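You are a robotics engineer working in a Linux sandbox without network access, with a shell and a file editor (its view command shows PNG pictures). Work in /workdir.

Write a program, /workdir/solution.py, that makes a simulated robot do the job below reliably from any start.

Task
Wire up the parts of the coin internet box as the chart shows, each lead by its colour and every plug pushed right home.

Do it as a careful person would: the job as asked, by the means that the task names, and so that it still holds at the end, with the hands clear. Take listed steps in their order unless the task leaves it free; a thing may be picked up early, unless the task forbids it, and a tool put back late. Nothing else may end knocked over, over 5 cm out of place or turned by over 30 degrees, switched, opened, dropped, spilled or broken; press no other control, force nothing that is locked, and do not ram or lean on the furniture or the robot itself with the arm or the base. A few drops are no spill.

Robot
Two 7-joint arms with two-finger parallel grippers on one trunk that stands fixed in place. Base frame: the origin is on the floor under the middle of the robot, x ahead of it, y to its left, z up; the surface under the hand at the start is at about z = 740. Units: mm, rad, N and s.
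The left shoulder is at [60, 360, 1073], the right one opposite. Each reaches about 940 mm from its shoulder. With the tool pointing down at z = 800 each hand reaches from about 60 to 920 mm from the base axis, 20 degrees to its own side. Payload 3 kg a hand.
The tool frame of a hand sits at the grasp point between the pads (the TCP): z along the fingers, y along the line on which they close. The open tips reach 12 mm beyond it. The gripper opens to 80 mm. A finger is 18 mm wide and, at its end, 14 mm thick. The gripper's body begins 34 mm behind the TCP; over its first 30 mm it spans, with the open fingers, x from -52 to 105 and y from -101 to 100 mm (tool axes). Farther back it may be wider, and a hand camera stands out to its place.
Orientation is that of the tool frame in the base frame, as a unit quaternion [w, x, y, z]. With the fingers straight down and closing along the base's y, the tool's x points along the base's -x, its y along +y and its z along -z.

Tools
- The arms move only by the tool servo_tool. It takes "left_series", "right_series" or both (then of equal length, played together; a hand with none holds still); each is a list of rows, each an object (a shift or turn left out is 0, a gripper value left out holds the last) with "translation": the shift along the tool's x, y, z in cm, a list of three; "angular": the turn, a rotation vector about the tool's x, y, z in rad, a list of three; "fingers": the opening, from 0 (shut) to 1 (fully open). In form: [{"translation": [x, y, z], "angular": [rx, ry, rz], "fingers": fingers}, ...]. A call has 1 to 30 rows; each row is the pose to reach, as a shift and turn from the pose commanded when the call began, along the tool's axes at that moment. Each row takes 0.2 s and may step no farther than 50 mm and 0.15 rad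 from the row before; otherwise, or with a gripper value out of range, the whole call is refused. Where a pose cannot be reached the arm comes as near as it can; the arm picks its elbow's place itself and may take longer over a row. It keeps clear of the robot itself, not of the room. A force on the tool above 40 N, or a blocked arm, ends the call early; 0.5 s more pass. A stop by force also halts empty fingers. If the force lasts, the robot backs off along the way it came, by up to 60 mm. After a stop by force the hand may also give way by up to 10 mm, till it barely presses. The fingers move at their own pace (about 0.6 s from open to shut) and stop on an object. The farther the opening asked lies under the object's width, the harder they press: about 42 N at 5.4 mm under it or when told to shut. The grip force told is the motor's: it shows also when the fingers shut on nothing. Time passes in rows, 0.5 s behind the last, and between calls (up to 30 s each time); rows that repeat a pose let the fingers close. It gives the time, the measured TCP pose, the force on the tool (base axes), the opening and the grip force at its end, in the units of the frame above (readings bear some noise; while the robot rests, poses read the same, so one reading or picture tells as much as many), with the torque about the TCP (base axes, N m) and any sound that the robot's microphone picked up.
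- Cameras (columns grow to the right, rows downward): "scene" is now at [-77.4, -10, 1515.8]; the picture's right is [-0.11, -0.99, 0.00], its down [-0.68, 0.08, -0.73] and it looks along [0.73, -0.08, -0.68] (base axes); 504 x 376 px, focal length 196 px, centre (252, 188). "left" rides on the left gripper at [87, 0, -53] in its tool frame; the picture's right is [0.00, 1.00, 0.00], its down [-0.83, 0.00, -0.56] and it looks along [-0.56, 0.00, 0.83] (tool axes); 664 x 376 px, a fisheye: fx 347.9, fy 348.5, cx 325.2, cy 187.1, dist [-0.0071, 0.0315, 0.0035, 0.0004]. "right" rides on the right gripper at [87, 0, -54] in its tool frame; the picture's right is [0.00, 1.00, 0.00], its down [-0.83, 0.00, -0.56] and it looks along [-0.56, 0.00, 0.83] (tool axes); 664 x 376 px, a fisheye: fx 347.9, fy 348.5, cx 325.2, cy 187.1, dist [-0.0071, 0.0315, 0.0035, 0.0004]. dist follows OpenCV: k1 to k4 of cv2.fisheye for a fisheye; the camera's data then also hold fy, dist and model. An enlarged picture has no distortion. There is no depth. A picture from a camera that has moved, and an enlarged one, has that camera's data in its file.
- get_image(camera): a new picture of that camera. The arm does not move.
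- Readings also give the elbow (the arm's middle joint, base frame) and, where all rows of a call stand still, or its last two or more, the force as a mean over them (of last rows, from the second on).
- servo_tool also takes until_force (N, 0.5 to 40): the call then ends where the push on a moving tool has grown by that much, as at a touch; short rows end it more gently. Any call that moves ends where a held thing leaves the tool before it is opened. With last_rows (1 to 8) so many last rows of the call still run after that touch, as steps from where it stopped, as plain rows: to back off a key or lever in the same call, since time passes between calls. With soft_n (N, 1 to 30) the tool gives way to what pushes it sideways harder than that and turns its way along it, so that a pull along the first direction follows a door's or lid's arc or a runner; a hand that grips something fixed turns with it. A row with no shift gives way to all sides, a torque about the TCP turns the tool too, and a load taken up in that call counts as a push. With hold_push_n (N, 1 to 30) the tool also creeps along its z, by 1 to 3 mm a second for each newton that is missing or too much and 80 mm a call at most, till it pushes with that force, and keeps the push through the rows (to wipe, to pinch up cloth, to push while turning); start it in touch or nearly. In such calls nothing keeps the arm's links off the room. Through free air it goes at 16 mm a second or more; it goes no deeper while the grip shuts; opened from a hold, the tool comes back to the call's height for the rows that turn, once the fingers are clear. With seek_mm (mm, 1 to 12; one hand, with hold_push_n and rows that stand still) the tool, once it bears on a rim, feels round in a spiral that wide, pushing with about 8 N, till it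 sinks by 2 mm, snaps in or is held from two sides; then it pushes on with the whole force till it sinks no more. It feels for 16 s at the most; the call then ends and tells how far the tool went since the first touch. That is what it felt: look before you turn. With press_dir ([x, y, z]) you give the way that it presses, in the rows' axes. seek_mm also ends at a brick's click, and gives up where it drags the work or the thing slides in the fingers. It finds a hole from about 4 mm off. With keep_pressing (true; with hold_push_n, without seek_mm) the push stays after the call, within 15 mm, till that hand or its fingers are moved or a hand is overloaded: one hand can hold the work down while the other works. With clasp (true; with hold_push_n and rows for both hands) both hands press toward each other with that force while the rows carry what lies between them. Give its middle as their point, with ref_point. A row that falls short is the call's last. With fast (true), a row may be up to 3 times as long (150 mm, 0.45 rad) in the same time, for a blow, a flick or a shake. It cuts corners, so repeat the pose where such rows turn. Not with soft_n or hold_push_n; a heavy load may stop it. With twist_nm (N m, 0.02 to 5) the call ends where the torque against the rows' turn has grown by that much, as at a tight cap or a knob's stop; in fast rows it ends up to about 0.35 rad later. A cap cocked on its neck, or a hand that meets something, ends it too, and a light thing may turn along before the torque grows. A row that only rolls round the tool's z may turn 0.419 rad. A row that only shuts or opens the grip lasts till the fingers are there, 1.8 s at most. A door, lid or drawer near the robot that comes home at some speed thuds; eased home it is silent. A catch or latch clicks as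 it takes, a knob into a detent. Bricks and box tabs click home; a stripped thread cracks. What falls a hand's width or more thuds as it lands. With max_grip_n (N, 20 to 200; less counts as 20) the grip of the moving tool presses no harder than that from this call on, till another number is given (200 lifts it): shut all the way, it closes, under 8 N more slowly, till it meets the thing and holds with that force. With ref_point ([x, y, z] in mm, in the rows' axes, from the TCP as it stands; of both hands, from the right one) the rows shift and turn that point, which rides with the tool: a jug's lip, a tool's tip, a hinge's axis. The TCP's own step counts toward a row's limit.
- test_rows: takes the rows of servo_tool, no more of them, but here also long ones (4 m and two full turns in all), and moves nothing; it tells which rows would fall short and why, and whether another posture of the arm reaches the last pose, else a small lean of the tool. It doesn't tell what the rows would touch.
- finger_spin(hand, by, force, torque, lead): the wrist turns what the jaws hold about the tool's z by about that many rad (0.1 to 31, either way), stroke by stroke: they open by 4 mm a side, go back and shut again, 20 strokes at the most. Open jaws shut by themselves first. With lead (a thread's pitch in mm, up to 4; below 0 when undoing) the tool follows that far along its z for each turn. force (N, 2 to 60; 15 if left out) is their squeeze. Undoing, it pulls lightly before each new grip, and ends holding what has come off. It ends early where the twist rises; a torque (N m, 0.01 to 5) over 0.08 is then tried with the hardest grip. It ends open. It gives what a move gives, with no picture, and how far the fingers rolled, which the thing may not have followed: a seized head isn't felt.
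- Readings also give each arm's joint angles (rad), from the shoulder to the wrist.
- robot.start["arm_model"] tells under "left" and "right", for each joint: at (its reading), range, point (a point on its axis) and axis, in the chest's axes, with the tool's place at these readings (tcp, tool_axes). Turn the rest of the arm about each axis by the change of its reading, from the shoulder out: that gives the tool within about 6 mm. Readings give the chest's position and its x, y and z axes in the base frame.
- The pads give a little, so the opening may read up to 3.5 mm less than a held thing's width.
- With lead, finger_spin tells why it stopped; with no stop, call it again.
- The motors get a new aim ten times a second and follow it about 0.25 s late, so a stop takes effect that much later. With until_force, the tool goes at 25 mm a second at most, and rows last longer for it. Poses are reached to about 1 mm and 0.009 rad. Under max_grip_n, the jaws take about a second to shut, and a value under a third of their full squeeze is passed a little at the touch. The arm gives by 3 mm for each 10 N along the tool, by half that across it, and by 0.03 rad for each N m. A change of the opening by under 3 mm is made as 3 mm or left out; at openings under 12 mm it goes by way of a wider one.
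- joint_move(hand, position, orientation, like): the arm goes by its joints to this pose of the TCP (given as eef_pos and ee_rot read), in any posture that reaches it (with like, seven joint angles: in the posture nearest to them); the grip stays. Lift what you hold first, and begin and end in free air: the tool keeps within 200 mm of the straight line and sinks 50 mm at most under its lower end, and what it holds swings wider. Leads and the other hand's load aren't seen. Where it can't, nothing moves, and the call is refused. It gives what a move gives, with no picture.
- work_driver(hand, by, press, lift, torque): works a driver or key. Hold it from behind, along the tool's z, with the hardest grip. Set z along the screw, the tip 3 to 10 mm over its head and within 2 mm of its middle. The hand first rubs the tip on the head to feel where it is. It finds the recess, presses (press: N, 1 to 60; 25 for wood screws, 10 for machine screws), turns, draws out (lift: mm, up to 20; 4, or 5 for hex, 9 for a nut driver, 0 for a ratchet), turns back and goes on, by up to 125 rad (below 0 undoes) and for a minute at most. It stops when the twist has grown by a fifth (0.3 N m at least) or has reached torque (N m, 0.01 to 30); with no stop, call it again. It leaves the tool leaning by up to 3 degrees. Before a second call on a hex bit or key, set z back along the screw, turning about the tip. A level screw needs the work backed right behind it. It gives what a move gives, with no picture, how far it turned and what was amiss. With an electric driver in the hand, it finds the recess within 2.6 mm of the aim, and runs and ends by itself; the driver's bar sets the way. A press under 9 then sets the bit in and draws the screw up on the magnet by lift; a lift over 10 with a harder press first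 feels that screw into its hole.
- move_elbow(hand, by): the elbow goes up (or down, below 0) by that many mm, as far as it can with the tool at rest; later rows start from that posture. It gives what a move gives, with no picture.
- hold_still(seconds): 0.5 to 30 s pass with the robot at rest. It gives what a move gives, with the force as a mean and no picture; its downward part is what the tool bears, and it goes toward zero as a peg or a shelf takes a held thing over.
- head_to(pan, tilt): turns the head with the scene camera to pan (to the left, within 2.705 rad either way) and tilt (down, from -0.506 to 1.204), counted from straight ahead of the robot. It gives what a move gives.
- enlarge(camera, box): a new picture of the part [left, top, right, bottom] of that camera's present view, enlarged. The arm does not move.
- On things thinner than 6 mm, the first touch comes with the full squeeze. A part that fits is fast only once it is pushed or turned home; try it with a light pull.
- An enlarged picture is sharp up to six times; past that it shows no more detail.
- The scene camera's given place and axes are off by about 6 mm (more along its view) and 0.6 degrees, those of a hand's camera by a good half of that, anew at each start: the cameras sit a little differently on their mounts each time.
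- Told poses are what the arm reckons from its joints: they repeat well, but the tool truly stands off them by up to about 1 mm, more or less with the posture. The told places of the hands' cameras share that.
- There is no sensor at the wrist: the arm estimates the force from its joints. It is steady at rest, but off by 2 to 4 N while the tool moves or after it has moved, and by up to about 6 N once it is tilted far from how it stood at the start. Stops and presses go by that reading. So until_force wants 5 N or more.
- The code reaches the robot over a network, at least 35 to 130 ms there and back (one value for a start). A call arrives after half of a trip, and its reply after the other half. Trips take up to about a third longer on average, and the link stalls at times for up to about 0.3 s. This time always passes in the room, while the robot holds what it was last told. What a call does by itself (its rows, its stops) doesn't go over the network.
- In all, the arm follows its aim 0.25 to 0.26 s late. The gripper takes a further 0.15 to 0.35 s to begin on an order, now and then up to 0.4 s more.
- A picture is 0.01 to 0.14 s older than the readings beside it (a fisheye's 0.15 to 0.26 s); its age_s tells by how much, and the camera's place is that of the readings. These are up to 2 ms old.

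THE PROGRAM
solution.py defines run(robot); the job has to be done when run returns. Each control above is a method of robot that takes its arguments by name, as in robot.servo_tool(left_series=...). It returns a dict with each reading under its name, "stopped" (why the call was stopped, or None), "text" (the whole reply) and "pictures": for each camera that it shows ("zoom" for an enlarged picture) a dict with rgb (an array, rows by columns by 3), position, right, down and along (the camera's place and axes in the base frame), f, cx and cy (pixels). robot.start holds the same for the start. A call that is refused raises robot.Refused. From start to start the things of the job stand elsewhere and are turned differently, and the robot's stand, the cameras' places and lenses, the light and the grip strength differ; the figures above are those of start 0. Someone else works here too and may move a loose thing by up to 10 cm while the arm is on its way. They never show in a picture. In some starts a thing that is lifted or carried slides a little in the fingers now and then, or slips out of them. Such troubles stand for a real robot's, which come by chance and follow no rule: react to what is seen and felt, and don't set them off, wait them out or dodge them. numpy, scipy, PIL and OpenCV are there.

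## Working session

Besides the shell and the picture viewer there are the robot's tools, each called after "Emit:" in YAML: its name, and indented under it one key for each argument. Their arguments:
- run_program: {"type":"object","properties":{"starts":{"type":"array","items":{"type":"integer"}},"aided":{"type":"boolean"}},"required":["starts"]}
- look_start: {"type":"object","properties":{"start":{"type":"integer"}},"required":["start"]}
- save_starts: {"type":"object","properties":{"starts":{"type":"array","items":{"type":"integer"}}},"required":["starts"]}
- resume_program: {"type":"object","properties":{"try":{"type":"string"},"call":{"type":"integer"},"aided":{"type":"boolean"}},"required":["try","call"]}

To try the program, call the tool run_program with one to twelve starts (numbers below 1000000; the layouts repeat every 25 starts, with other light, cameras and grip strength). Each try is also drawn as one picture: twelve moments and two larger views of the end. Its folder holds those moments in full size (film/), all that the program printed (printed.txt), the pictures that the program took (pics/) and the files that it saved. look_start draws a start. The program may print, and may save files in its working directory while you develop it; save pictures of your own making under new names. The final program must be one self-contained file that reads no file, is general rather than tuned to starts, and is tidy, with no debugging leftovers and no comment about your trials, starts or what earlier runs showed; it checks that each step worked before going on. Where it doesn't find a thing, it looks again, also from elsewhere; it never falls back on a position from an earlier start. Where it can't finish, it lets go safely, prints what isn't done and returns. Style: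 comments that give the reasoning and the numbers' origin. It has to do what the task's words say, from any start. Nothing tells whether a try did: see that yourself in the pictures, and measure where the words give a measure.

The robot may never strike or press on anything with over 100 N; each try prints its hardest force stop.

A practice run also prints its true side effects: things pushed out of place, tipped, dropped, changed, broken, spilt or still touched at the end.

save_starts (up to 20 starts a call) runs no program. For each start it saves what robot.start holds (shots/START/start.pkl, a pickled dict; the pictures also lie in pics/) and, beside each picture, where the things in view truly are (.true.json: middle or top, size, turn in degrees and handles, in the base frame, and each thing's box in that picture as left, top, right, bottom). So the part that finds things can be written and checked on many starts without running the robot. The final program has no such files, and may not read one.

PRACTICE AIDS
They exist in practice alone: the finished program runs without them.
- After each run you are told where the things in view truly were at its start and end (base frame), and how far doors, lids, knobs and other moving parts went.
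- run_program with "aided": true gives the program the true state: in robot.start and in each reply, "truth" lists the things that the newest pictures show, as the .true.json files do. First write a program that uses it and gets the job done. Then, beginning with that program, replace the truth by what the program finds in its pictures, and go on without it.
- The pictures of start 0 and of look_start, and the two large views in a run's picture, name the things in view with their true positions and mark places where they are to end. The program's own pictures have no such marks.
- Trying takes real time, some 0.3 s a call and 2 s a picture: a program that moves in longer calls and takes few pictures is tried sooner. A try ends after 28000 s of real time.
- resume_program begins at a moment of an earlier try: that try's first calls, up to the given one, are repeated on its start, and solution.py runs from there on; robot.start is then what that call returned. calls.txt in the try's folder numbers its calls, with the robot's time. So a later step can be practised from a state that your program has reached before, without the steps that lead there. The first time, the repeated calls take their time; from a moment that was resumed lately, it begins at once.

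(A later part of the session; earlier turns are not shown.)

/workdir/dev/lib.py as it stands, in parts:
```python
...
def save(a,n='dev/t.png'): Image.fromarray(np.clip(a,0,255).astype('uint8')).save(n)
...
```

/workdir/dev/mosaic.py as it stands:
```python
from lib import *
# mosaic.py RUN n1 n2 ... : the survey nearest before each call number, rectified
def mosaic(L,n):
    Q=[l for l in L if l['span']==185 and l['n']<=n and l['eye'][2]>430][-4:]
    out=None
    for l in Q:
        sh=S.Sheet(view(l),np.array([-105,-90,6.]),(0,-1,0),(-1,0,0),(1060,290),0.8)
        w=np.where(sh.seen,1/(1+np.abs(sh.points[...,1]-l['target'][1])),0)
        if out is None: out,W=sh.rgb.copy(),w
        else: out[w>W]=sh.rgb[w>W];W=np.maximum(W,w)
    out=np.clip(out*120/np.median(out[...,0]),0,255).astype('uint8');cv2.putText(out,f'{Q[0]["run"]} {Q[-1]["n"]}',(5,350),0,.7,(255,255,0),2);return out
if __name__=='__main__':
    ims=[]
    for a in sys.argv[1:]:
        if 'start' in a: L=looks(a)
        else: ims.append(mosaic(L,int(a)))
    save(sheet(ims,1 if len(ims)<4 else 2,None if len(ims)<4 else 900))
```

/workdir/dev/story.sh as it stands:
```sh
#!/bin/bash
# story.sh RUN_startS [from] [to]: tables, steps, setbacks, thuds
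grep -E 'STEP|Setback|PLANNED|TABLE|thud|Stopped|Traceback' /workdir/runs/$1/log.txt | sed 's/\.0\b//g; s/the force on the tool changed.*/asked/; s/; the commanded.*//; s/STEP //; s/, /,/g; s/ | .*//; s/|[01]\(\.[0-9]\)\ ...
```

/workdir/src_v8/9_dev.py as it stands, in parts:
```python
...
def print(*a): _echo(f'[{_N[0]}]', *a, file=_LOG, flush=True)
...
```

Emit:
run_program:
  starts: [296,321,346,280,305,330,286,287,291,299,276,279]

```text
start 296: the program ran to its end; ended at 968 s after 431 calls; force stops 0; side effects: none; picture: runs/045_start296/film.png
truly, at the start (base frame, mm): blue lead middle [735.0, 161.0, 743.0]; blue plug middle [717.0, 327.0, 746.0], turned 7.0 degrees; blue plug middle [754.0, -5.0, 746.0], turned -173.0 degrees; yellow lead middle [613.0, -177.0, 742.0]; yellow plug middle [628.0, 120.0, 746.0], turned -3.0 degrees; yellow plug middle [597.0, -474.0, 746.0], turned 177.0 degrees; white lead middle [708.0, -297.0, 743.0]; white plug middle [691.0, -142.0, 746.0], turned 6.0 degrees; white plug middle [725.0, -452.0, 746.0], turned -174.0 degrees; red lead middle [748.0, -398.0, 743.0]; red plug middle [740.0, -243.0, 746.0], turned 2.0 degrees; red plug middle [755.0, -554.0, 746.0], turned -178.0 degrees; grey lead middle [732.0, 106.0, 747.0]; grey plug middle [695.0, -55.0, 746.0], turned 173.0 degrees
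truly, at the end (base frame, mm): blue lead middle [693.0, 32.0, 769.0]; blue plug middle [777.0, 115.0, 783.0], turned -90.0 degrees; blue plug middle [777.0, -39.0, 783.0], turned -90.0 degrees; yellow lead middle [657.0, -287.0, 755.0]; yellow plug middle [777.0, -91.0, 783.0], turned -90.0 degrees; yellow plug middle [777.0, -480.0, 783.0], turned -90.0 degrees; white lead middle [747.0, -165.0, 814.0]; white plug middle [775.0, -144.0, 783.0], turned 92.0 degrees; white plug middle [775.0, -247.0, 783.0], turned -91.0 degrees; red lead middle [695.0, -367.0, 768.0]; red plug middle [776.0, -303.0, 783.0], turned -90.0 degrees; red plug middle [776.0, -420.0, 783.0], turned -90.0 degrees; grey lead middle [729.0, 119.0, 755.0]; grey plug middle [778.0, 13.0, 783.0], turned -90.0 degrees

start 321: the program ran to its end; ended at 1187 s after 508 calls; force stops 0; side effects: none; picture: runs/045_start321/film.png
truly, at the start (base frame, mm): blue lead middle [735.0, 161.0, 743.0]; blue plug middle [717.0, 327.0, 746.0], turned 7.0 degrees; blue plug middle [754.0, -5.0, 746.0], turned -173.0 degrees; yellow lead middle [613.0, -177.0, 742.0]; yellow plug middle [628.0, 120.0, 746.0], turned -3.0 degrees; yellow plug middle [597.0, -474.0, 746.0], turned 177.0 degrees; white lead middle [708.0, -297.0, 743.0]; white plug middle [691.0, -142.0, 746.0], turned 6.0 degrees; white plug middle [725.0, -452.0, 746.0], turned -174.0 degrees; red lead middle [748.0, -398.0, 743.0]; red plug middle [740.0, -243.0, 746.0], turned 2.0 degrees; red plug middle [755.0, -554.0, 746.0], turned -178.0 degrees; grey lead middle [732.0, 106.0, 747.0]; grey plug middle [695.0, -55.0, 746.0], turned 173.0 degrees
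truly, at the end (base frame, mm): blue lead middle [693.0, 33.0, 769.0]; blue plug middle [777.0, 115.0, 783.0], turned -90.0 degrees; blue plug middle [777.0, -39.0, 783.0], turned -90.0 degrees; yellow lead middle [656.0, -285.0, 755.0]; yellow plug middle [777.0, -91.0, 783.0], turned -90.0 degrees; yellow plug middle [777.0, -480.0, 783.0], turned -90.0 degrees; white lead middle [713.0, -220.0, 777.0]; white plug middle [775.0, -144.0, 783.0], turned 93.0 degrees; white plug middle [775.0, -246.0, 783.0], turned -92.0 degrees; red lead middle [713.0, -324.0, 774.0]; red plug middle [775.0, -302.0, 783.0], turned -92.0 degrees; red plug middle [776.0, -420.0, 783.0], turned -90.0 degrees; grey lead middle [729.0, 119.0, 755.0]; grey plug middle [778.0, 13.0, 783.0], turned -90.0 degrees

start 346: the program ran to its end; ended at 1092 s after 472 calls; force stops 1, the hardest at 40 N; side effects: none; picture: runs/045_start346/film.png
truly, at the start (base frame, mm): blue lead middle [735.0, 161.0, 743.0]; blue plug middle [717.0, 327.0, 746.0], turned 7.0 degrees; blue plug middle [754.0, -5.0, 746.0], turned -173.0 degrees; yellow lead middle [613.0, -177.0, 742.0]; yellow plug middle [628.0, 120.0, 746.0], turned -3.0 degrees; yellow plug middle [597.0, -474.0, 746.0], turned 177.0 degrees; white lead middle [708.0, -297.0, 743.0]; white plug middle [691.0, -142.0, 746.0], turned 6.0 degrees; white plug middle [725.0, -452.0, 746.0], turned -174.0 degrees; red lead middle [748.0, -398.0, 743.0]; red plug middle [740.0, -243.0, 746.0], turned 2.0 degrees; red plug middle [755.0, -554.0, 746.0], turned -178.0 degrees; grey lead middle [732.0, 106.0, 747.0]; grey plug middle [695.0, -55.0, 746.0], turned 173.0 degrees
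truly, at the end (base frame, mm): blue lead middle [696.0, 31.0, 772.0]; blue plug middle [777.0, 115.0, 783.0], turned -91.0 degrees; blue plug middle [777.0, -39.0, 784.0], turned -90.0 degrees; yellow lead middle [657.0, -288.0, 756.0]; yellow plug middle [777.0, -91.0, 783.0], turned -90.0 degrees; yellow plug middle [777.0, -480.0, 783.0], turned -90.0 degrees; white lead middle [755.0, -157.0, 798.0]; white plug middle [775.0, -143.0, 783.0], turned 91.0 degrees; white plug middle [775.0, -246.0, 783.0], turned -94.0 degrees; red lead middle [695.0, -367.0, 769.0]; red plug middle [776.0, -303.0, 783.0], turned -90.0 degrees; red plug middle [776.0, -420.0, 783.0], turned -90.0 degrees; grey lead middle [729.0, 118.0, 756.0]; grey plug middle [778.0, 13.0, 783.0], turned -90.0 degrees

start 280: the program ran to its end; ended at 1594 s after 715 calls; force stops 1, the hardest at 40 N; side effects: none; picture: runs/045_start280/film.png
truly, at the start (base frame, mm): blue lead middle [727.0, 55.0, 744.0]; blue plug middle [767.0, 206.0, 746.0], turned 6.0 degrees; blue plug middle [619.0, -68.0, 746.0], turned 132.0 degrees; yellow lead middle [748.0, -134.0, 743.0]; yellow plug middle [735.0, 162.0, 746.0], turned 8.0 degrees; yellow plug middle [750.0, -431.0, 746.0], turned -180.0 degrees; white lead middle [733.0, -150.0, 744.0]; white plug middle [772.0, 0.0, 747.0], turned -18.0 degrees; white plug middle [693.0, -300.0, 746.0], turned 164.0 degrees; red lead middle [645.0, -216.0, 743.0]; red plug middle [656.0, -61.0, 746.0], turned -5.0 degrees; red plug middle [633.0, -372.0, 746.0], turned 175.0 degrees; grey lead middle [725.0, 214.0, 746.0]; grey plug middle [690.0, 54.0, 746.0], turned 180.0 degrees
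truly, at the end (base frame, mm): blue lead middle [703.0, 131.0, 762.0]; blue plug middle [777.0, 215.0, 783.0], turned -90.0 degrees; blue plug middle [777.0, 61.0, 783.0], turned -90.0 degrees; yellow lead middle [709.0, -155.0, 764.0]; yellow plug middle [777.0, 9.0, 783.0], turned -91.0 degrees; yellow plug middle [777.0, -380.0, 783.0], turned -90.0 degrees; white lead middle [723.0, -123.0, 766.0]; white plug middle [776.0, -43.0, 783.0], turned -89.0 degrees; white plug middle [775.0, -146.0, 783.0], turned -94.0 degrees; red lead middle [694.0, -268.0, 771.0]; red plug middle [776.0, -203.0, 783.0], turned -90.0 degrees; red plug middle [776.0, -320.0, 783.0], turned -90.0 degrees; grey lead middle [729.0, 220.0, 756.0]; grey plug middle [778.0, 113.0, 783.0], turned -90.0 degrees

start 305: the program ran to its end; ended at 1624 s after 690 calls; force stops 1, the hardest at 56 N; side effects: piso red lead is still touched; picture: runs/045_start305/film.png
truly, at the start (base frame, mm): blue lead middle [727.0, 55.0, 744.0]; blue plug middle [767.0, 206.0, 746.0], turned 6.0 degrees; blue plug middle [619.0, -68.0, 746.0], turned 132.0 degrees; yellow lead middle [748.0, -134.0, 743.0]; yellow plug middle [735.0, 162.0, 746.0], turned 8.0 degrees; yellow plug middle [750.0, -431.0, 746.0], turned -180.0 degrees; white lead middle [733.0, -150.0, 744.0]; white plug middle [772.0, 0.0, 747.0], turned -18.0 degrees; white plug middle [693.0, -300.0, 746.0], turned 164.0 degrees; red lead middle [645.0, -216.0, 743.0]; red plug middle [656.0, -61.0, 746.0], turned -5.0 degrees; red plug middle [633.0, -372.0, 746.0], turned 175.0 degrees; grey lead middle [725.0, 214.0, 746.0]; grey plug middle [690.0, 54.0, 746.0], turned 180.0 degrees
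truly, at the end (base frame, mm): blue lead middle [702.0, 132.0, 762.0]; blue plug middle [777.0, 215.0, 783.0], turned -90.0 degrees; blue plug middle [777.0, 61.0, 783.0], turned -91.0 degrees; yellow lead middle [680.0, -173.0, 762.0]; yellow plug middle [777.0, 9.0, 783.0], turned -91.0 degrees; yellow plug middle [777.0, -380.0, 783.0], turned -89.0 degrees; white lead middle [720.0, -223.0, 789.0]; white plug middle [718.0, -225.0, 755.0], turned -74.0 degrees; white plug middle [774.0, -149.0, 783.0], turned -85.0 degrees; red lead middle [705.0, -280.0, 823.0]; red plug middle [774.0, -205.0, 785.0], turned -84.0 degrees; red plug middle [773.0, -320.0, 785.0], turned -91.0 degrees; grey lead middle [728.0, 221.0, 760.0]; grey plug middle [778.0, 113.0, 783.0], turned -90.0 degrees

start 330: the program ran to its end; ended at 1090 s after 474 calls; force stops 0; side effects: none; picture: runs/045_start330/film.png
truly, at the start (base frame, mm): blue lead middle [727.0, 55.0, 744.0]; blue plug middle [767.0, 206.0, 746.0], turned 6.0 degrees; blue plug middle [619.0, -68.0, 746.0], turned 132.0 degrees; yellow lead middle [748.0, -134.0, 743.0]; yellow plug middle [735.0, 162.0, 746.0], turned 8.0 degrees; yellow plug middle [750.0, -431.0, 746.0], turned -180.0 degrees; white lead middle [733.0, -150.0, 744.0]; white plug middle [772.0, 0.0, 747.0], turned -18.0 degrees; white plug middle [693.0, -300.0, 746.0], turned 164.0 degrees; red lead middle [645.0, -216.0, 743.0]; red plug middle [656.0, -61.0, 746.0], turned -5.0 degrees; red plug middle [633.0, -372.0, 746.0], turned 175.0 degrees; grey lead middle [725.0, 214.0, 746.0]; grey plug middle [690.0, 54.0, 746.0], turned 180.0 degrees
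truly, at the end (base frame, mm): blue lead middle [692.0, 136.0, 769.0]; blue plug middle [777.0, 215.0, 783.0], turned -90.0 degrees; blue plug middle [777.0, 61.0, 783.0], turned -90.0 degrees; yellow lead middle [699.0, -149.0, 763.0]; yellow plug middle [777.0, 9.0, 783.0], turned -91.0 degrees; yellow plug middle [777.0, -380.0, 783.0], turned -91.0 degrees; white lead middle [710.0, -123.0, 766.0]; white plug middle [775.0, -43.0, 782.0], turned -89.0 degrees; white plug middle [775.0, -147.0, 783.0], turned -89.0 degrees; red lead middle [694.0, -266.0, 769.0]; red plug middle [776.0, -203.0, 783.0], turned -90.0 degrees; red plug middle [775.0, -320.0, 782.0], turned -89.0 degrees; grey lead middle [730.0, 221.0, 756.0]; grey plug middle [778.0, 113.0, 783.0], turned -90.0 degrees

start 286: the program ran to its end; ended at 1381 s after 676 calls; force stops 0; side effects: none; picture: runs/045_start286/film.png
truly, at the start (base frame, mm): blue lead middle [721.0, 216.0, 743.0]; blue plug middle [680.0, 378.0, 746.0], turned 15.0 degrees; blue plug middle [762.0, 54.0, 746.0], turned -168.0 degrees; yellow lead middle [718.0, -169.0, 744.0]; yellow plug middle [705.0, 125.0, 748.0], turned 17.0 degrees; yellow plug middle [704.0, -466.0, 746.0], turned 177.0 degrees; white lead middle [617.0, -178.0, 743.0]; white plug middle [599.0, -24.0, 746.0], turned 6.0 degrees; white plug middle [636.0, -333.0, 746.0], turned -174.0 degrees; red lead middle [732.0, -396.0, 743.0]; red plug middle [761.0, -243.0, 746.0], turned -11.0 degrees; red plug middle [703.0, -549.0, 746.0], turned 169.0 degrees; grey lead middle [726.0, 189.0, 747.0]; grey plug middle [715.0, 33.0, 746.0], turned 173.0 degrees
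truly, at the end (base frame, mm): blue lead middle [713.0, 106.0, 767.0]; blue plug middle [777.0, 165.0, 783.0], turned -90.0 degrees; blue plug middle [777.0, 11.0, 783.0], turned -90.0 degrees; yellow lead middle [686.0, -278.0, 755.0]; yellow plug middle [777.0, -42.0, 783.0], turned -88.0 degrees; yellow plug middle [777.0, -430.0, 783.0], turned -90.0 degrees; white lead middle [696.0, -148.0, 762.0]; white plug middle [776.0, -93.0, 783.0], turned -90.0 degrees; white plug middle [775.0, -197.0, 783.0], turned -90.0 degrees; red lead middle [694.0, -303.0, 779.0]; red plug middle [776.0, -253.0, 783.0], turned -90.0 degrees; red plug middle [776.0, -370.0, 783.0], turned 4.0 degrees; grey lead middle [732.0, 173.0, 755.0]; grey plug middle [778.0, 63.0, 783.0], turned -90.0 degrees

start 287: the program ran to its end; ended at 763 s after 331 calls; force stops 0; side effects: none; picture: runs/045_start287/film.png
truly, at the start (base frame, mm): blue lead middle [663.0, 41.0, 743.0]; blue plug middle [660.0, 208.0, 746.0], turned 1.0 degrees; blue plug middle [666.0, -126.0, 746.0], turned -179.0 degrees; yellow lead middle [605.0, -188.0, 742.0]; yellow plug middle [595.0, 109.0, 746.0], turned 2.0 degrees; yellow plug middle [615.0, -485.0, 746.0], turned -178.0 degrees; white lead middle [700.0, -263.0, 743.0]; white plug middle [699.0, -107.0, 746.0], turned 0.0 degrees; white plug middle [702.0, -418.0, 746.0], turned -180.0 degrees; red lead middle [677.0, -386.0, 743.0]; red plug middle [688.0, -231.0, 746.0], turned -5.0 degrees; red plug middle [666.0, -541.0, 746.0], turned 175.0 degrees; grey lead middle [740.0, 120.0, 746.0]; grey plug middle [739.0, -41.0, 746.0], turned -176.0 degrees
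truly, at the end (base frame, mm): blue lead middle [693.0, 33.0, 769.0]; blue plug middle [777.0, 115.0, 783.0], turned -90.0 degrees; blue plug middle [777.0, -39.0, 783.0], turned -90.0 degrees; yellow lead middle [657.0, -290.0, 756.0]; yellow plug middle [777.0, -91.0, 783.0], turned -90.0 degrees; yellow plug middle [777.0, -480.0, 783.0], turned -90.0 degrees; white lead middle [693.0, -203.0, 772.0]; white plug middle [776.0, -143.0, 783.0], turned -90.0 degrees; white plug middle [775.0, -247.0, 783.0], turned -89.0 degrees; red lead middle [707.0, -329.0, 770.0]; red plug middle [775.0, -302.0, 783.0], turned -93.0 degrees; red plug middle [775.0, -419.0, 783.0], turned -93.0 degrees; grey lead middle [733.0, 125.0, 757.0]; grey plug middle [778.0, 13.0, 783.0], turned -90.0 degrees

start 291: the program ran to its end; ended at 1462 s after 647 calls; force stops 1, the hardest at 40 N; side effects: none; picture: runs/045_start291/film.png
truly, at the start (base frame, mm): blue lead middle [659.0, 97.0, 743.0]; blue plug middle [662.0, 265.0, 746.0], turned -2.0 degrees; blue plug middle [666.0, -70.0, 746.0], turned -175.0 degrees; yellow lead middle [634.0, -185.0, 742.0]; yellow plug middle [641.0, 113.0, 746.0], turned -3.0 degrees; yellow plug middle [630.0, -482.0, 746.0], turned 179.0 degrees; white lead middle [737.0, -224.0, 743.0]; white plug middle [708.0, -71.0, 746.0], turned 11.0 degrees; white plug middle [749.0, -379.0, 749.0], turned 179.0 degrees; red lead middle [761.0, -368.0, 743.0]; red plug middle [765.0, -212.0, 746.0], turned -2.0 degrees; red plug middle [761.0, -523.0, 746.0], turned 179.0 degrees; grey lead middle [735.0, 184.0, 746.0]; grey plug middle [747.0, 28.0, 746.0], turned -175.0 degrees
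truly, at the end (base frame, mm): blue lead middle [693.0, 82.0, 769.0]; blue plug middle [777.0, 165.0, 783.0], turned -90.0 degrees; blue plug middle [777.0, 11.0, 783.0], turned -90.0 degrees; yellow lead middle [673.0, -258.0, 755.0]; yellow plug middle [777.0, -41.0, 783.0], turned -90.0 degrees; yellow plug middle [777.0, -430.0, 783.0], turned -90.0 degrees; white lead middle [694.0, -151.0, 770.0]; white plug middle [776.0, -93.0, 783.0], turned -90.0 degrees; white plug middle [775.0, -197.0, 783.0], turned -90.0 degrees; red lead middle [698.0, -325.0, 769.0]; red plug middle [776.0, -253.0, 783.0], turned -90.0 degrees; red plug middle [776.0, -370.0, 783.0], turned -90.0 degrees; grey lead middle [732.0, 177.0, 757.0]; grey plug middle [778.0, 63.0, 783.0], turned -90.0 degrees

start 299: the program ran to its end; ended at 1016 s after 469 calls; force stops 0; side effects: none; picture: runs/045_start299/film.png
truly, at the start (base frame, mm): blue lead middle [623.0, 129.0, 746.0]; blue plug middle [658.0, 292.0, 746.0], turned -9.0 degrees; blue plug middle [551.0, -15.0, 727.0], turned 134.0 degrees; yellow lead middle [617.0, -210.0, 742.0]; yellow plug middle [596.0, 86.0, 746.0], turned 3.0 degrees; yellow plug middle [637.0, -507.0, 746.0], turned -176.0 degrees; white lead middle [720.0, -232.0, 743.0]; white plug middle [714.0, -76.0, 746.0], turned 2.0 degrees; white plug middle [726.0, -387.0, 746.0], turned -178.0 degrees; red lead middle [700.0, -346.0, 743.0]; red plug middle [669.0, -194.0, 746.0], turned 11.0 degrees; red plug middle [731.0, -499.0, 746.0], turned -169.0 degrees; grey lead middle [736.0, 196.0, 746.0]; grey plug middle [749.0, 46.0, 746.0], turned 175.0 degrees
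truly, at the end (base frame, mm): blue lead middle [693.0, 83.0, 768.0]; blue plug middle [777.0, 165.0, 783.0], turned -90.0 degrees; blue plug middle [777.0, 11.0, 783.0], turned -90.0 degrees; yellow lead middle [657.0, -240.0, 755.0]; yellow plug middle [777.0, -41.0, 782.0], turned -90.0 degrees; yellow plug middle [777.0, -430.0, 783.0], turned -90.0 degrees; white lead middle [697.0, -157.0, 770.0]; white plug middle [776.0, -93.0, 783.0], turned -90.0 degrees; white plug middle [775.0, -197.0, 783.0], turned -90.0 degrees; red lead middle [695.0, -319.0, 771.0]; red plug middle [776.0, -253.0, 783.0], turned -90.0 degrees; red plug middle [776.0, -370.0, 783.0], turned -90.0 degrees; grey lead middle [733.0, 178.0, 759.0]; grey plug middle [778.0, 63.0, 783.0], turned -90.0 degrees

start 276: the program ran to its end; ended at 647 s after 288 calls; force stops 0; side effects: none; picture: runs/045_start276/film.png
truly, at the start (base frame, mm): blue lead middle [628.0, 33.0, 743.0]; blue plug middle [658.0, 198.0, 746.0], turned -9.0 degrees; blue plug middle [602.0, -132.0, 746.0], turned 173.0 degrees; yellow lead middle [622.0, -298.0, 742.0]; yellow plug middle [634.0, -1.0, 746.0], turned -7.0 degrees; yellow plug middle [618.0, -596.0, 746.0], turned 179.0 degrees; white lead middle [711.0, -209.0, 743.0]; white plug middle [687.0, -55.0, 746.0], turned 8.0 degrees; white plug middle [735.0, -363.0, 746.0], turned -172.0 degrees; red lead middle [745.0, -445.0, 743.0]; red plug middle [772.0, -292.0, 746.0], turned -10.0 degrees; red plug middle [718.0, -599.0, 746.0], turned 170.0 degrees; grey lead middle [743.0, 136.0, 746.0]; grey plug middle [755.0, -19.0, 746.0], turned 175.0 degrees
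truly, at the end (base frame, mm): blue lead middle [693.0, 33.0, 769.0]; blue plug middle [777.0, 115.0, 783.0], turned -90.0 degrees; blue plug middle [777.0, -39.0, 783.0], turned -90.0 degrees; yellow lead middle [657.0, -291.0, 756.0]; yellow plug middle [777.0, -91.0, 783.0], turned -90.0 degrees; yellow plug middle [777.0, -480.0, 783.0], turned -90.0 degrees; white lead middle [693.0, -200.0, 772.0]; white plug middle [776.0, -143.0, 783.0], turned -90.0 degrees; white plug middle [775.0, -247.0, 783.0], turned -89.0 degrees; red lead middle [694.0, -368.0, 771.0]; red plug middle [776.0, -303.0, 783.0], turned -90.0 degrees; red plug middle [776.0, -420.0, 783.0], turned -90.0 degrees; grey lead middle [733.0, 127.0, 757.0]; grey plug middle [778.0, 13.0, 783.0], turned -90.0 degrees

start 279: the program ran to its end; ended at 894 s after 406 calls; force stops 0; side effects: none; picture: runs/045_start279/film.png
truly, at the start (base frame, mm): blue lead middle [769.0, 56.0, 743.0]; blue plug middle [766.0, 224.0, 746.0], turned 1.0 degrees; blue plug middle [771.0, -111.0, 746.0], turned -179.0 degrees; yellow lead middle [601.0, -225.0, 742.0]; yellow plug middle [600.0, 72.0, 746.0], turned 0.0 degrees; yellow plug middle [602.0, -523.0, 746.0], turned -180.0 degrees; white lead middle [722.0, -354.0, 743.0]; white plug middle [682.0, -203.0, 746.0], turned 14.0 degrees; white plug middle [762.0, -504.0, 746.0], turned -166.0 degrees; red lead middle [644.0, -446.0, 743.0]; red plug middle [651.0, -290.0, 746.0], turned -3.0 degrees; red plug middle [637.0, -601.0, 746.0], turned 177.0 degrees; grey lead middle [737.0, 53.0, 746.0]; grey plug middle [712.0, -109.0, 746.0], turned -178.0 degrees
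truly, at the end (base frame, mm): blue lead middle [709.0, -30.0, 764.0]; blue plug middle [777.0, -89.0, 783.0], turned -90.0 degrees; blue plug middle [777.0, 65.0, 783.0], turned -90.0 degrees; yellow lead middle [657.0, -340.0, 756.0]; yellow plug middle [777.0, -141.0, 783.0], turned -90.0 degrees; yellow plug middle [777.0, -530.0, 783.0], turned -90.0 degrees; white lead middle [693.0, -249.0, 771.0]; white plug middle [776.0, -193.0, 783.0], turned -90.0 degrees; white plug middle [775.0, -297.0, 783.0], turned -90.0 degrees; red lead middle [694.0, -418.0, 771.0]; red plug middle [776.0, -353.0, 783.0], turned -90.0 degrees; red plug middle [776.0, -470.0, 783.0], turned -90.0 degrees; grey lead middle [729.0, 68.0, 756.0]; grey plug middle [778.0, -37.0, 783.0], turned -90.0 degrees
```

```bash
cd /workdir; cp -r src src_v9; bash dev/story.sh 045_start305 480; for s in 346 280 305 291; do grep -n "above 40\|over 40\|exceed" runs/045_start$s/log.txt | head -3 | cut -c1-160; done
```

```text
[497]   r(-201,-389|-82) w(-28,-307|4) y(-178,-427|-102) 
[500] plug in yellow right [-178,-426] -101 [-178,-423,17,-89,25] o 37 c 0.6 MODEM LAN
[522]   r(-201,-389|-82) w(-28,-309|7) 
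[525] plug in red right [-202,-388] -82 [-202,-384,17,-82,25] o 28 c 0 MODEM 12V
[547]   w(-28,-308|9) 
[550] tug white right [-28,-308] 9 [-99,-283,13,75,0] o 14 c 11.3 [-176,-132,16,117,0]
[555] Setback: the grip on the white lead reads 0 mm
[563]   w(-28,-304|15) 
[566] tug white right [-28,-304] 15 [-104,-300,13,-92,0] o 14 c 14.9 [-176,-108,16,-70,0]
[571] Setback: the grip on the white lead reads 0.7 mm
[573] Setback: stopped in row 4 (right hand): asked
[580]   w(-93,-312|7) 
[583] plug in white right [-92,-313] 14 [-102,-316,20,14,31] o 28 c 19.7 TIMER 5V
[589] Setback: the grip on the white plug reads 3.2 mm
[597]   w(-76,-302|20) 
[600] plug in white right [-76,-302] 21 [-79,-303,19,21,25] o 28 c 32.4 TIMER 5V
[607] Setback: stopped in row 9 (right hand): asked
[618]   w(-76,-291|-5) 
[621] plug in white right [-75,-291] -4 [-79,-291,17,-4,25] o 28 c 8 TIMER 5V
[628] Setback: stopped in row 8 (right hand): asked
[639]   w(-85,-284|-3) 
[642] plug in white right [-84,-284] -1 [-87,-285,19,23,25] o 40 c 10.5 TIMER 5V
[649] Setback: stopped in row 7 (right hand): asked
[660]   w(-87,-276|12) 
[663] PLANNED tug white right [-87,-276] 12 [-104,-316,13,-24,0] o 24 c 18.9 [-120,-108,16,26,0]
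[663] Setback: from near by,the white lead can't be gripped as planned
[668]   w(-87,-276|12) 
[671] tug white right [-87,-276] 12 [-104,-316,13,-26,0] o 24 c 25.2 [-120,-108,16,24,0]
[676] Setback: the grip on the white lead reads 0 mm
[678] Setback: stopped in row 2 (right hand): asked
[680] Setback: stopped in row 1 (right hand): asked
[682] Setback: stopped in row 1 (right hand): asked
[684] Setback: stopped in row 1 (right hand): asked
[686] Setback: stopped in row 1 (right hand): asked
[688] Setback: stopped in row 1 (right hand): asked
[690] Stopped: stopped in row 2 (right hand): asked
```

```bash
cd /workdir; for s in 296 321 346 280 305 330 286 287 291 299 276 279; do echo "$s steps $(grep -c STEP runs/045_start$s/log.txt): $(grep Setback runs/045_start$s/log.txt | sed 's/\[\([0-9]*\)\] Setback: /\1 /; s/the force on the tool changed.*/asked/; s/stopped in row [0-9]* //; s/; the commanded.*//; s/the //g; s/ hand//g' | cut -c1-50 | tr '\n' ';')"; done | cut -c1-700
```

```text
296 steps 17: 283 (right): asked;
321 steps 18: 110 from near by, grey lead can't be gripped as pl;219 white plug did not latch in TIMER 5V;254 from near by, blue lead can't be gripped as pl;358 red plug did not latch in MODEM 12V;
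346 steps 19: 94 blue plug did not latch in ANTENNA LAN;296 (right): asked;
280 steps 34: 558 (right): asked;578 (right): asked;
305 steps 32: 174 (left): held thing left tool;555 grip on white lead reads 0.0 mm;571 grip on white lead reads 0.7 mm;573 (right): asked;589 grip on white plug reads 3.2 mm;607 (right): asked;628 (right): asked;649 (right): asked;663 from near by, white lead can't be gripped as p;676 grip on white lead reads 0.0 mm;678 (right): asked;680 (right): asked;682 (right): asked;684 (right): asked;686 (right): asked;688 (right): asked;
330 steps 21: 438 (right): asked;
286 steps 28: 460 grip on red plug reads 15.9 mm;526 grip on white lead reads 0.0 mm;605 grip on red lead reads 0.0 mm;621 (right): asked;
287 steps 13: 131 (left): asked;
291 steps 27: 222 grip on yellow lead reads 0.0 mm;330 from near by, red lead can't be gripped as pla;404 white plug did not latch in TIMER 5V;538 white plug did not latch in TIMER 5V;
299 steps 20: 135 grip on blue plug reads 12.5 mm;152 grip on blue plug reads 12.2 mm;306 grip on white plug reads 11.6 mm;
276 steps 11: 
279 steps 17: 
```

```bash
cd /workdir; bash dev/story.sh 045_start305 0 480 | grep -v "^\[[0-9]*\]   " | cut -c1-120; python3 dev/mosaic.py 045_start305 330 400 470 497 547 660
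```

```text
[24] fetch grey left [-100,21] -90 [-100,21,23,0,25] o 64 c -13.4 [-120,36,23,22,25]
[42] fetch white right [-97,-336] -105 [-98,-336,23,-15,25] o 64 c -5.8 [-128,-480,23,22,25]
[62] fetch red left [-134,-96] 86 [-134,-96,23,-4,25] o 64 c -6.5 [-144,-24,23,-22,25]
[80] fetch yellow right [-23,-513] -43 [-24,-513,23,47,25] o 64 c -1.6 [-56,-540,23,47,25]
[98] fetch blue left [-22,169] 93 [-24,169,24,3,33] o 64 c -1.8 [-122,433,24,-22,33]
[122] fetch white right [-115,-367] -98 [-116,-367,23,-8,25] o 64 c -5.5 [-160,-552,23,22,25]
[142] plug in grey left [-148,46] -90 [-147,49,17,-102,25] o 34 c 0.5 TIMER COIN
[168] fetch blue left [-122,79] -124 [-122,79,23,-48,25] o 64 c 2.9 [-144,47,23,7,25]
[174] Setback: stopped in row 7 (left hand): the held thing left the tool
[186] fetch blue left [-100,381] 107 [-100,381,23,17,25] o 64 c -2 [-136,420,23,-22,25]
[204] fetch yellow right [-101,-443] -70 [-101,-443,23,20,25] o 64 c -2.2 [-96,-564,23,22,25]
[222] fetch blue left [-89,304] 94 [-89,304,23,4,25] o 64 c -8 [-144,420,23,-22,25]
[245] plug in blue left [-125,426] 96 [-124,416,18,96,31] o 31 c 0.9 ANTENNA LAN
[270] fetch yellow right [-117,-458] -93 [-117,-458,23,-3,25] o 64 c -13.1 [-8,-636,23,22,25]
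[288] fetch red left [-149,-26] 87 [-149,-26,23,-3,25] o 64 c -3.8 [-144,12,23,-22,25]
[306] fetch white right [-158,-667] -157 [-159,-667,23,-67,25] o 64 c 2.3 [-176,-408,23,-12,25]
[324] plug in red right [-143,12] 71 [-145,8,17,71,25] o 28 c 0 POWER UNIT 12V
[348] fetch yellow left [-94,-50] 111 [-95,-50,23,35,25] o 64 c -0.8 [-152,-47,23,-8,25]
[367] plug in blue left [-164,-67] -124 [-159,-62,20,-136,28] o 37 c 1.8 TIMER ANT
[392] fetch yellow right [-35,-604] -100 [-36,-604,23,-10,25] o 64 c -1.3 [-56,-588,23,22,25]
[410] fetch white right [-192,-417] -149 [-192,-417,23,-59,25] o 64 c 0.7 [-144,-504,23,-4,25]
[430] fetch yellow left [-152,-32] 101 [-153,-32,23,11,25] o 64 c -1.2 [-168,0,23,-22,25]
[448] plug in yellow right [-157,5] 78 [-158,1,17,78,25] o 31 c 0 TIMER NET
[475] plug in white right [-182,-509] -101 [-181,-505,17,-101,25] o 33 c 0.3 POWER UNIT 5V
```

View /workdir/dev/t.png

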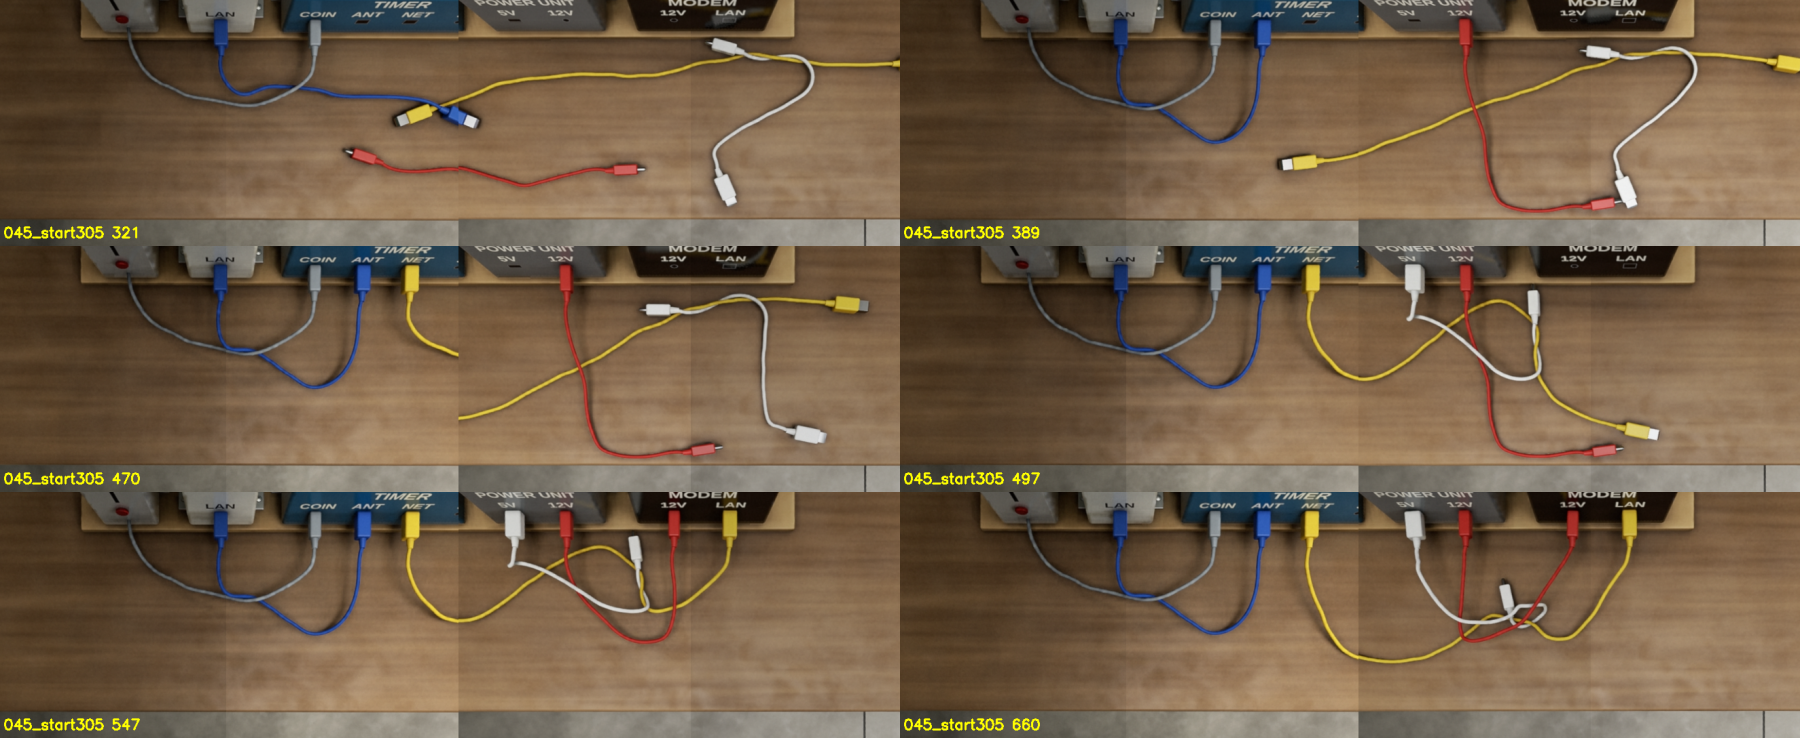

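```bash
cd /workdir; ls runs/045_start305/ runs/045_start305/film | head -30 | tr '\n' ' '; python3 - <<'EOF'
from PIL import Image
im=Image.open('runs/045_start305/film.png');print(im.size)
w,h=im.size;im.crop((0,int(h*0.55),w,h)).save('dev/t.png')
EOF
```

```text
runs/045_start305/: calls.txt film film.png log.pkl log.txt pics printed.txt solution.py  runs/045_start305/film: 00_0s.png 01_47s.png 02_95s.png 03_144s.png 04_232s.png 05_337s.png 06_538s.png 07_768s.png 08_1023s.png 09_1203s.png 10_1405s.png 11_1624s.png (1280, 1000)
```

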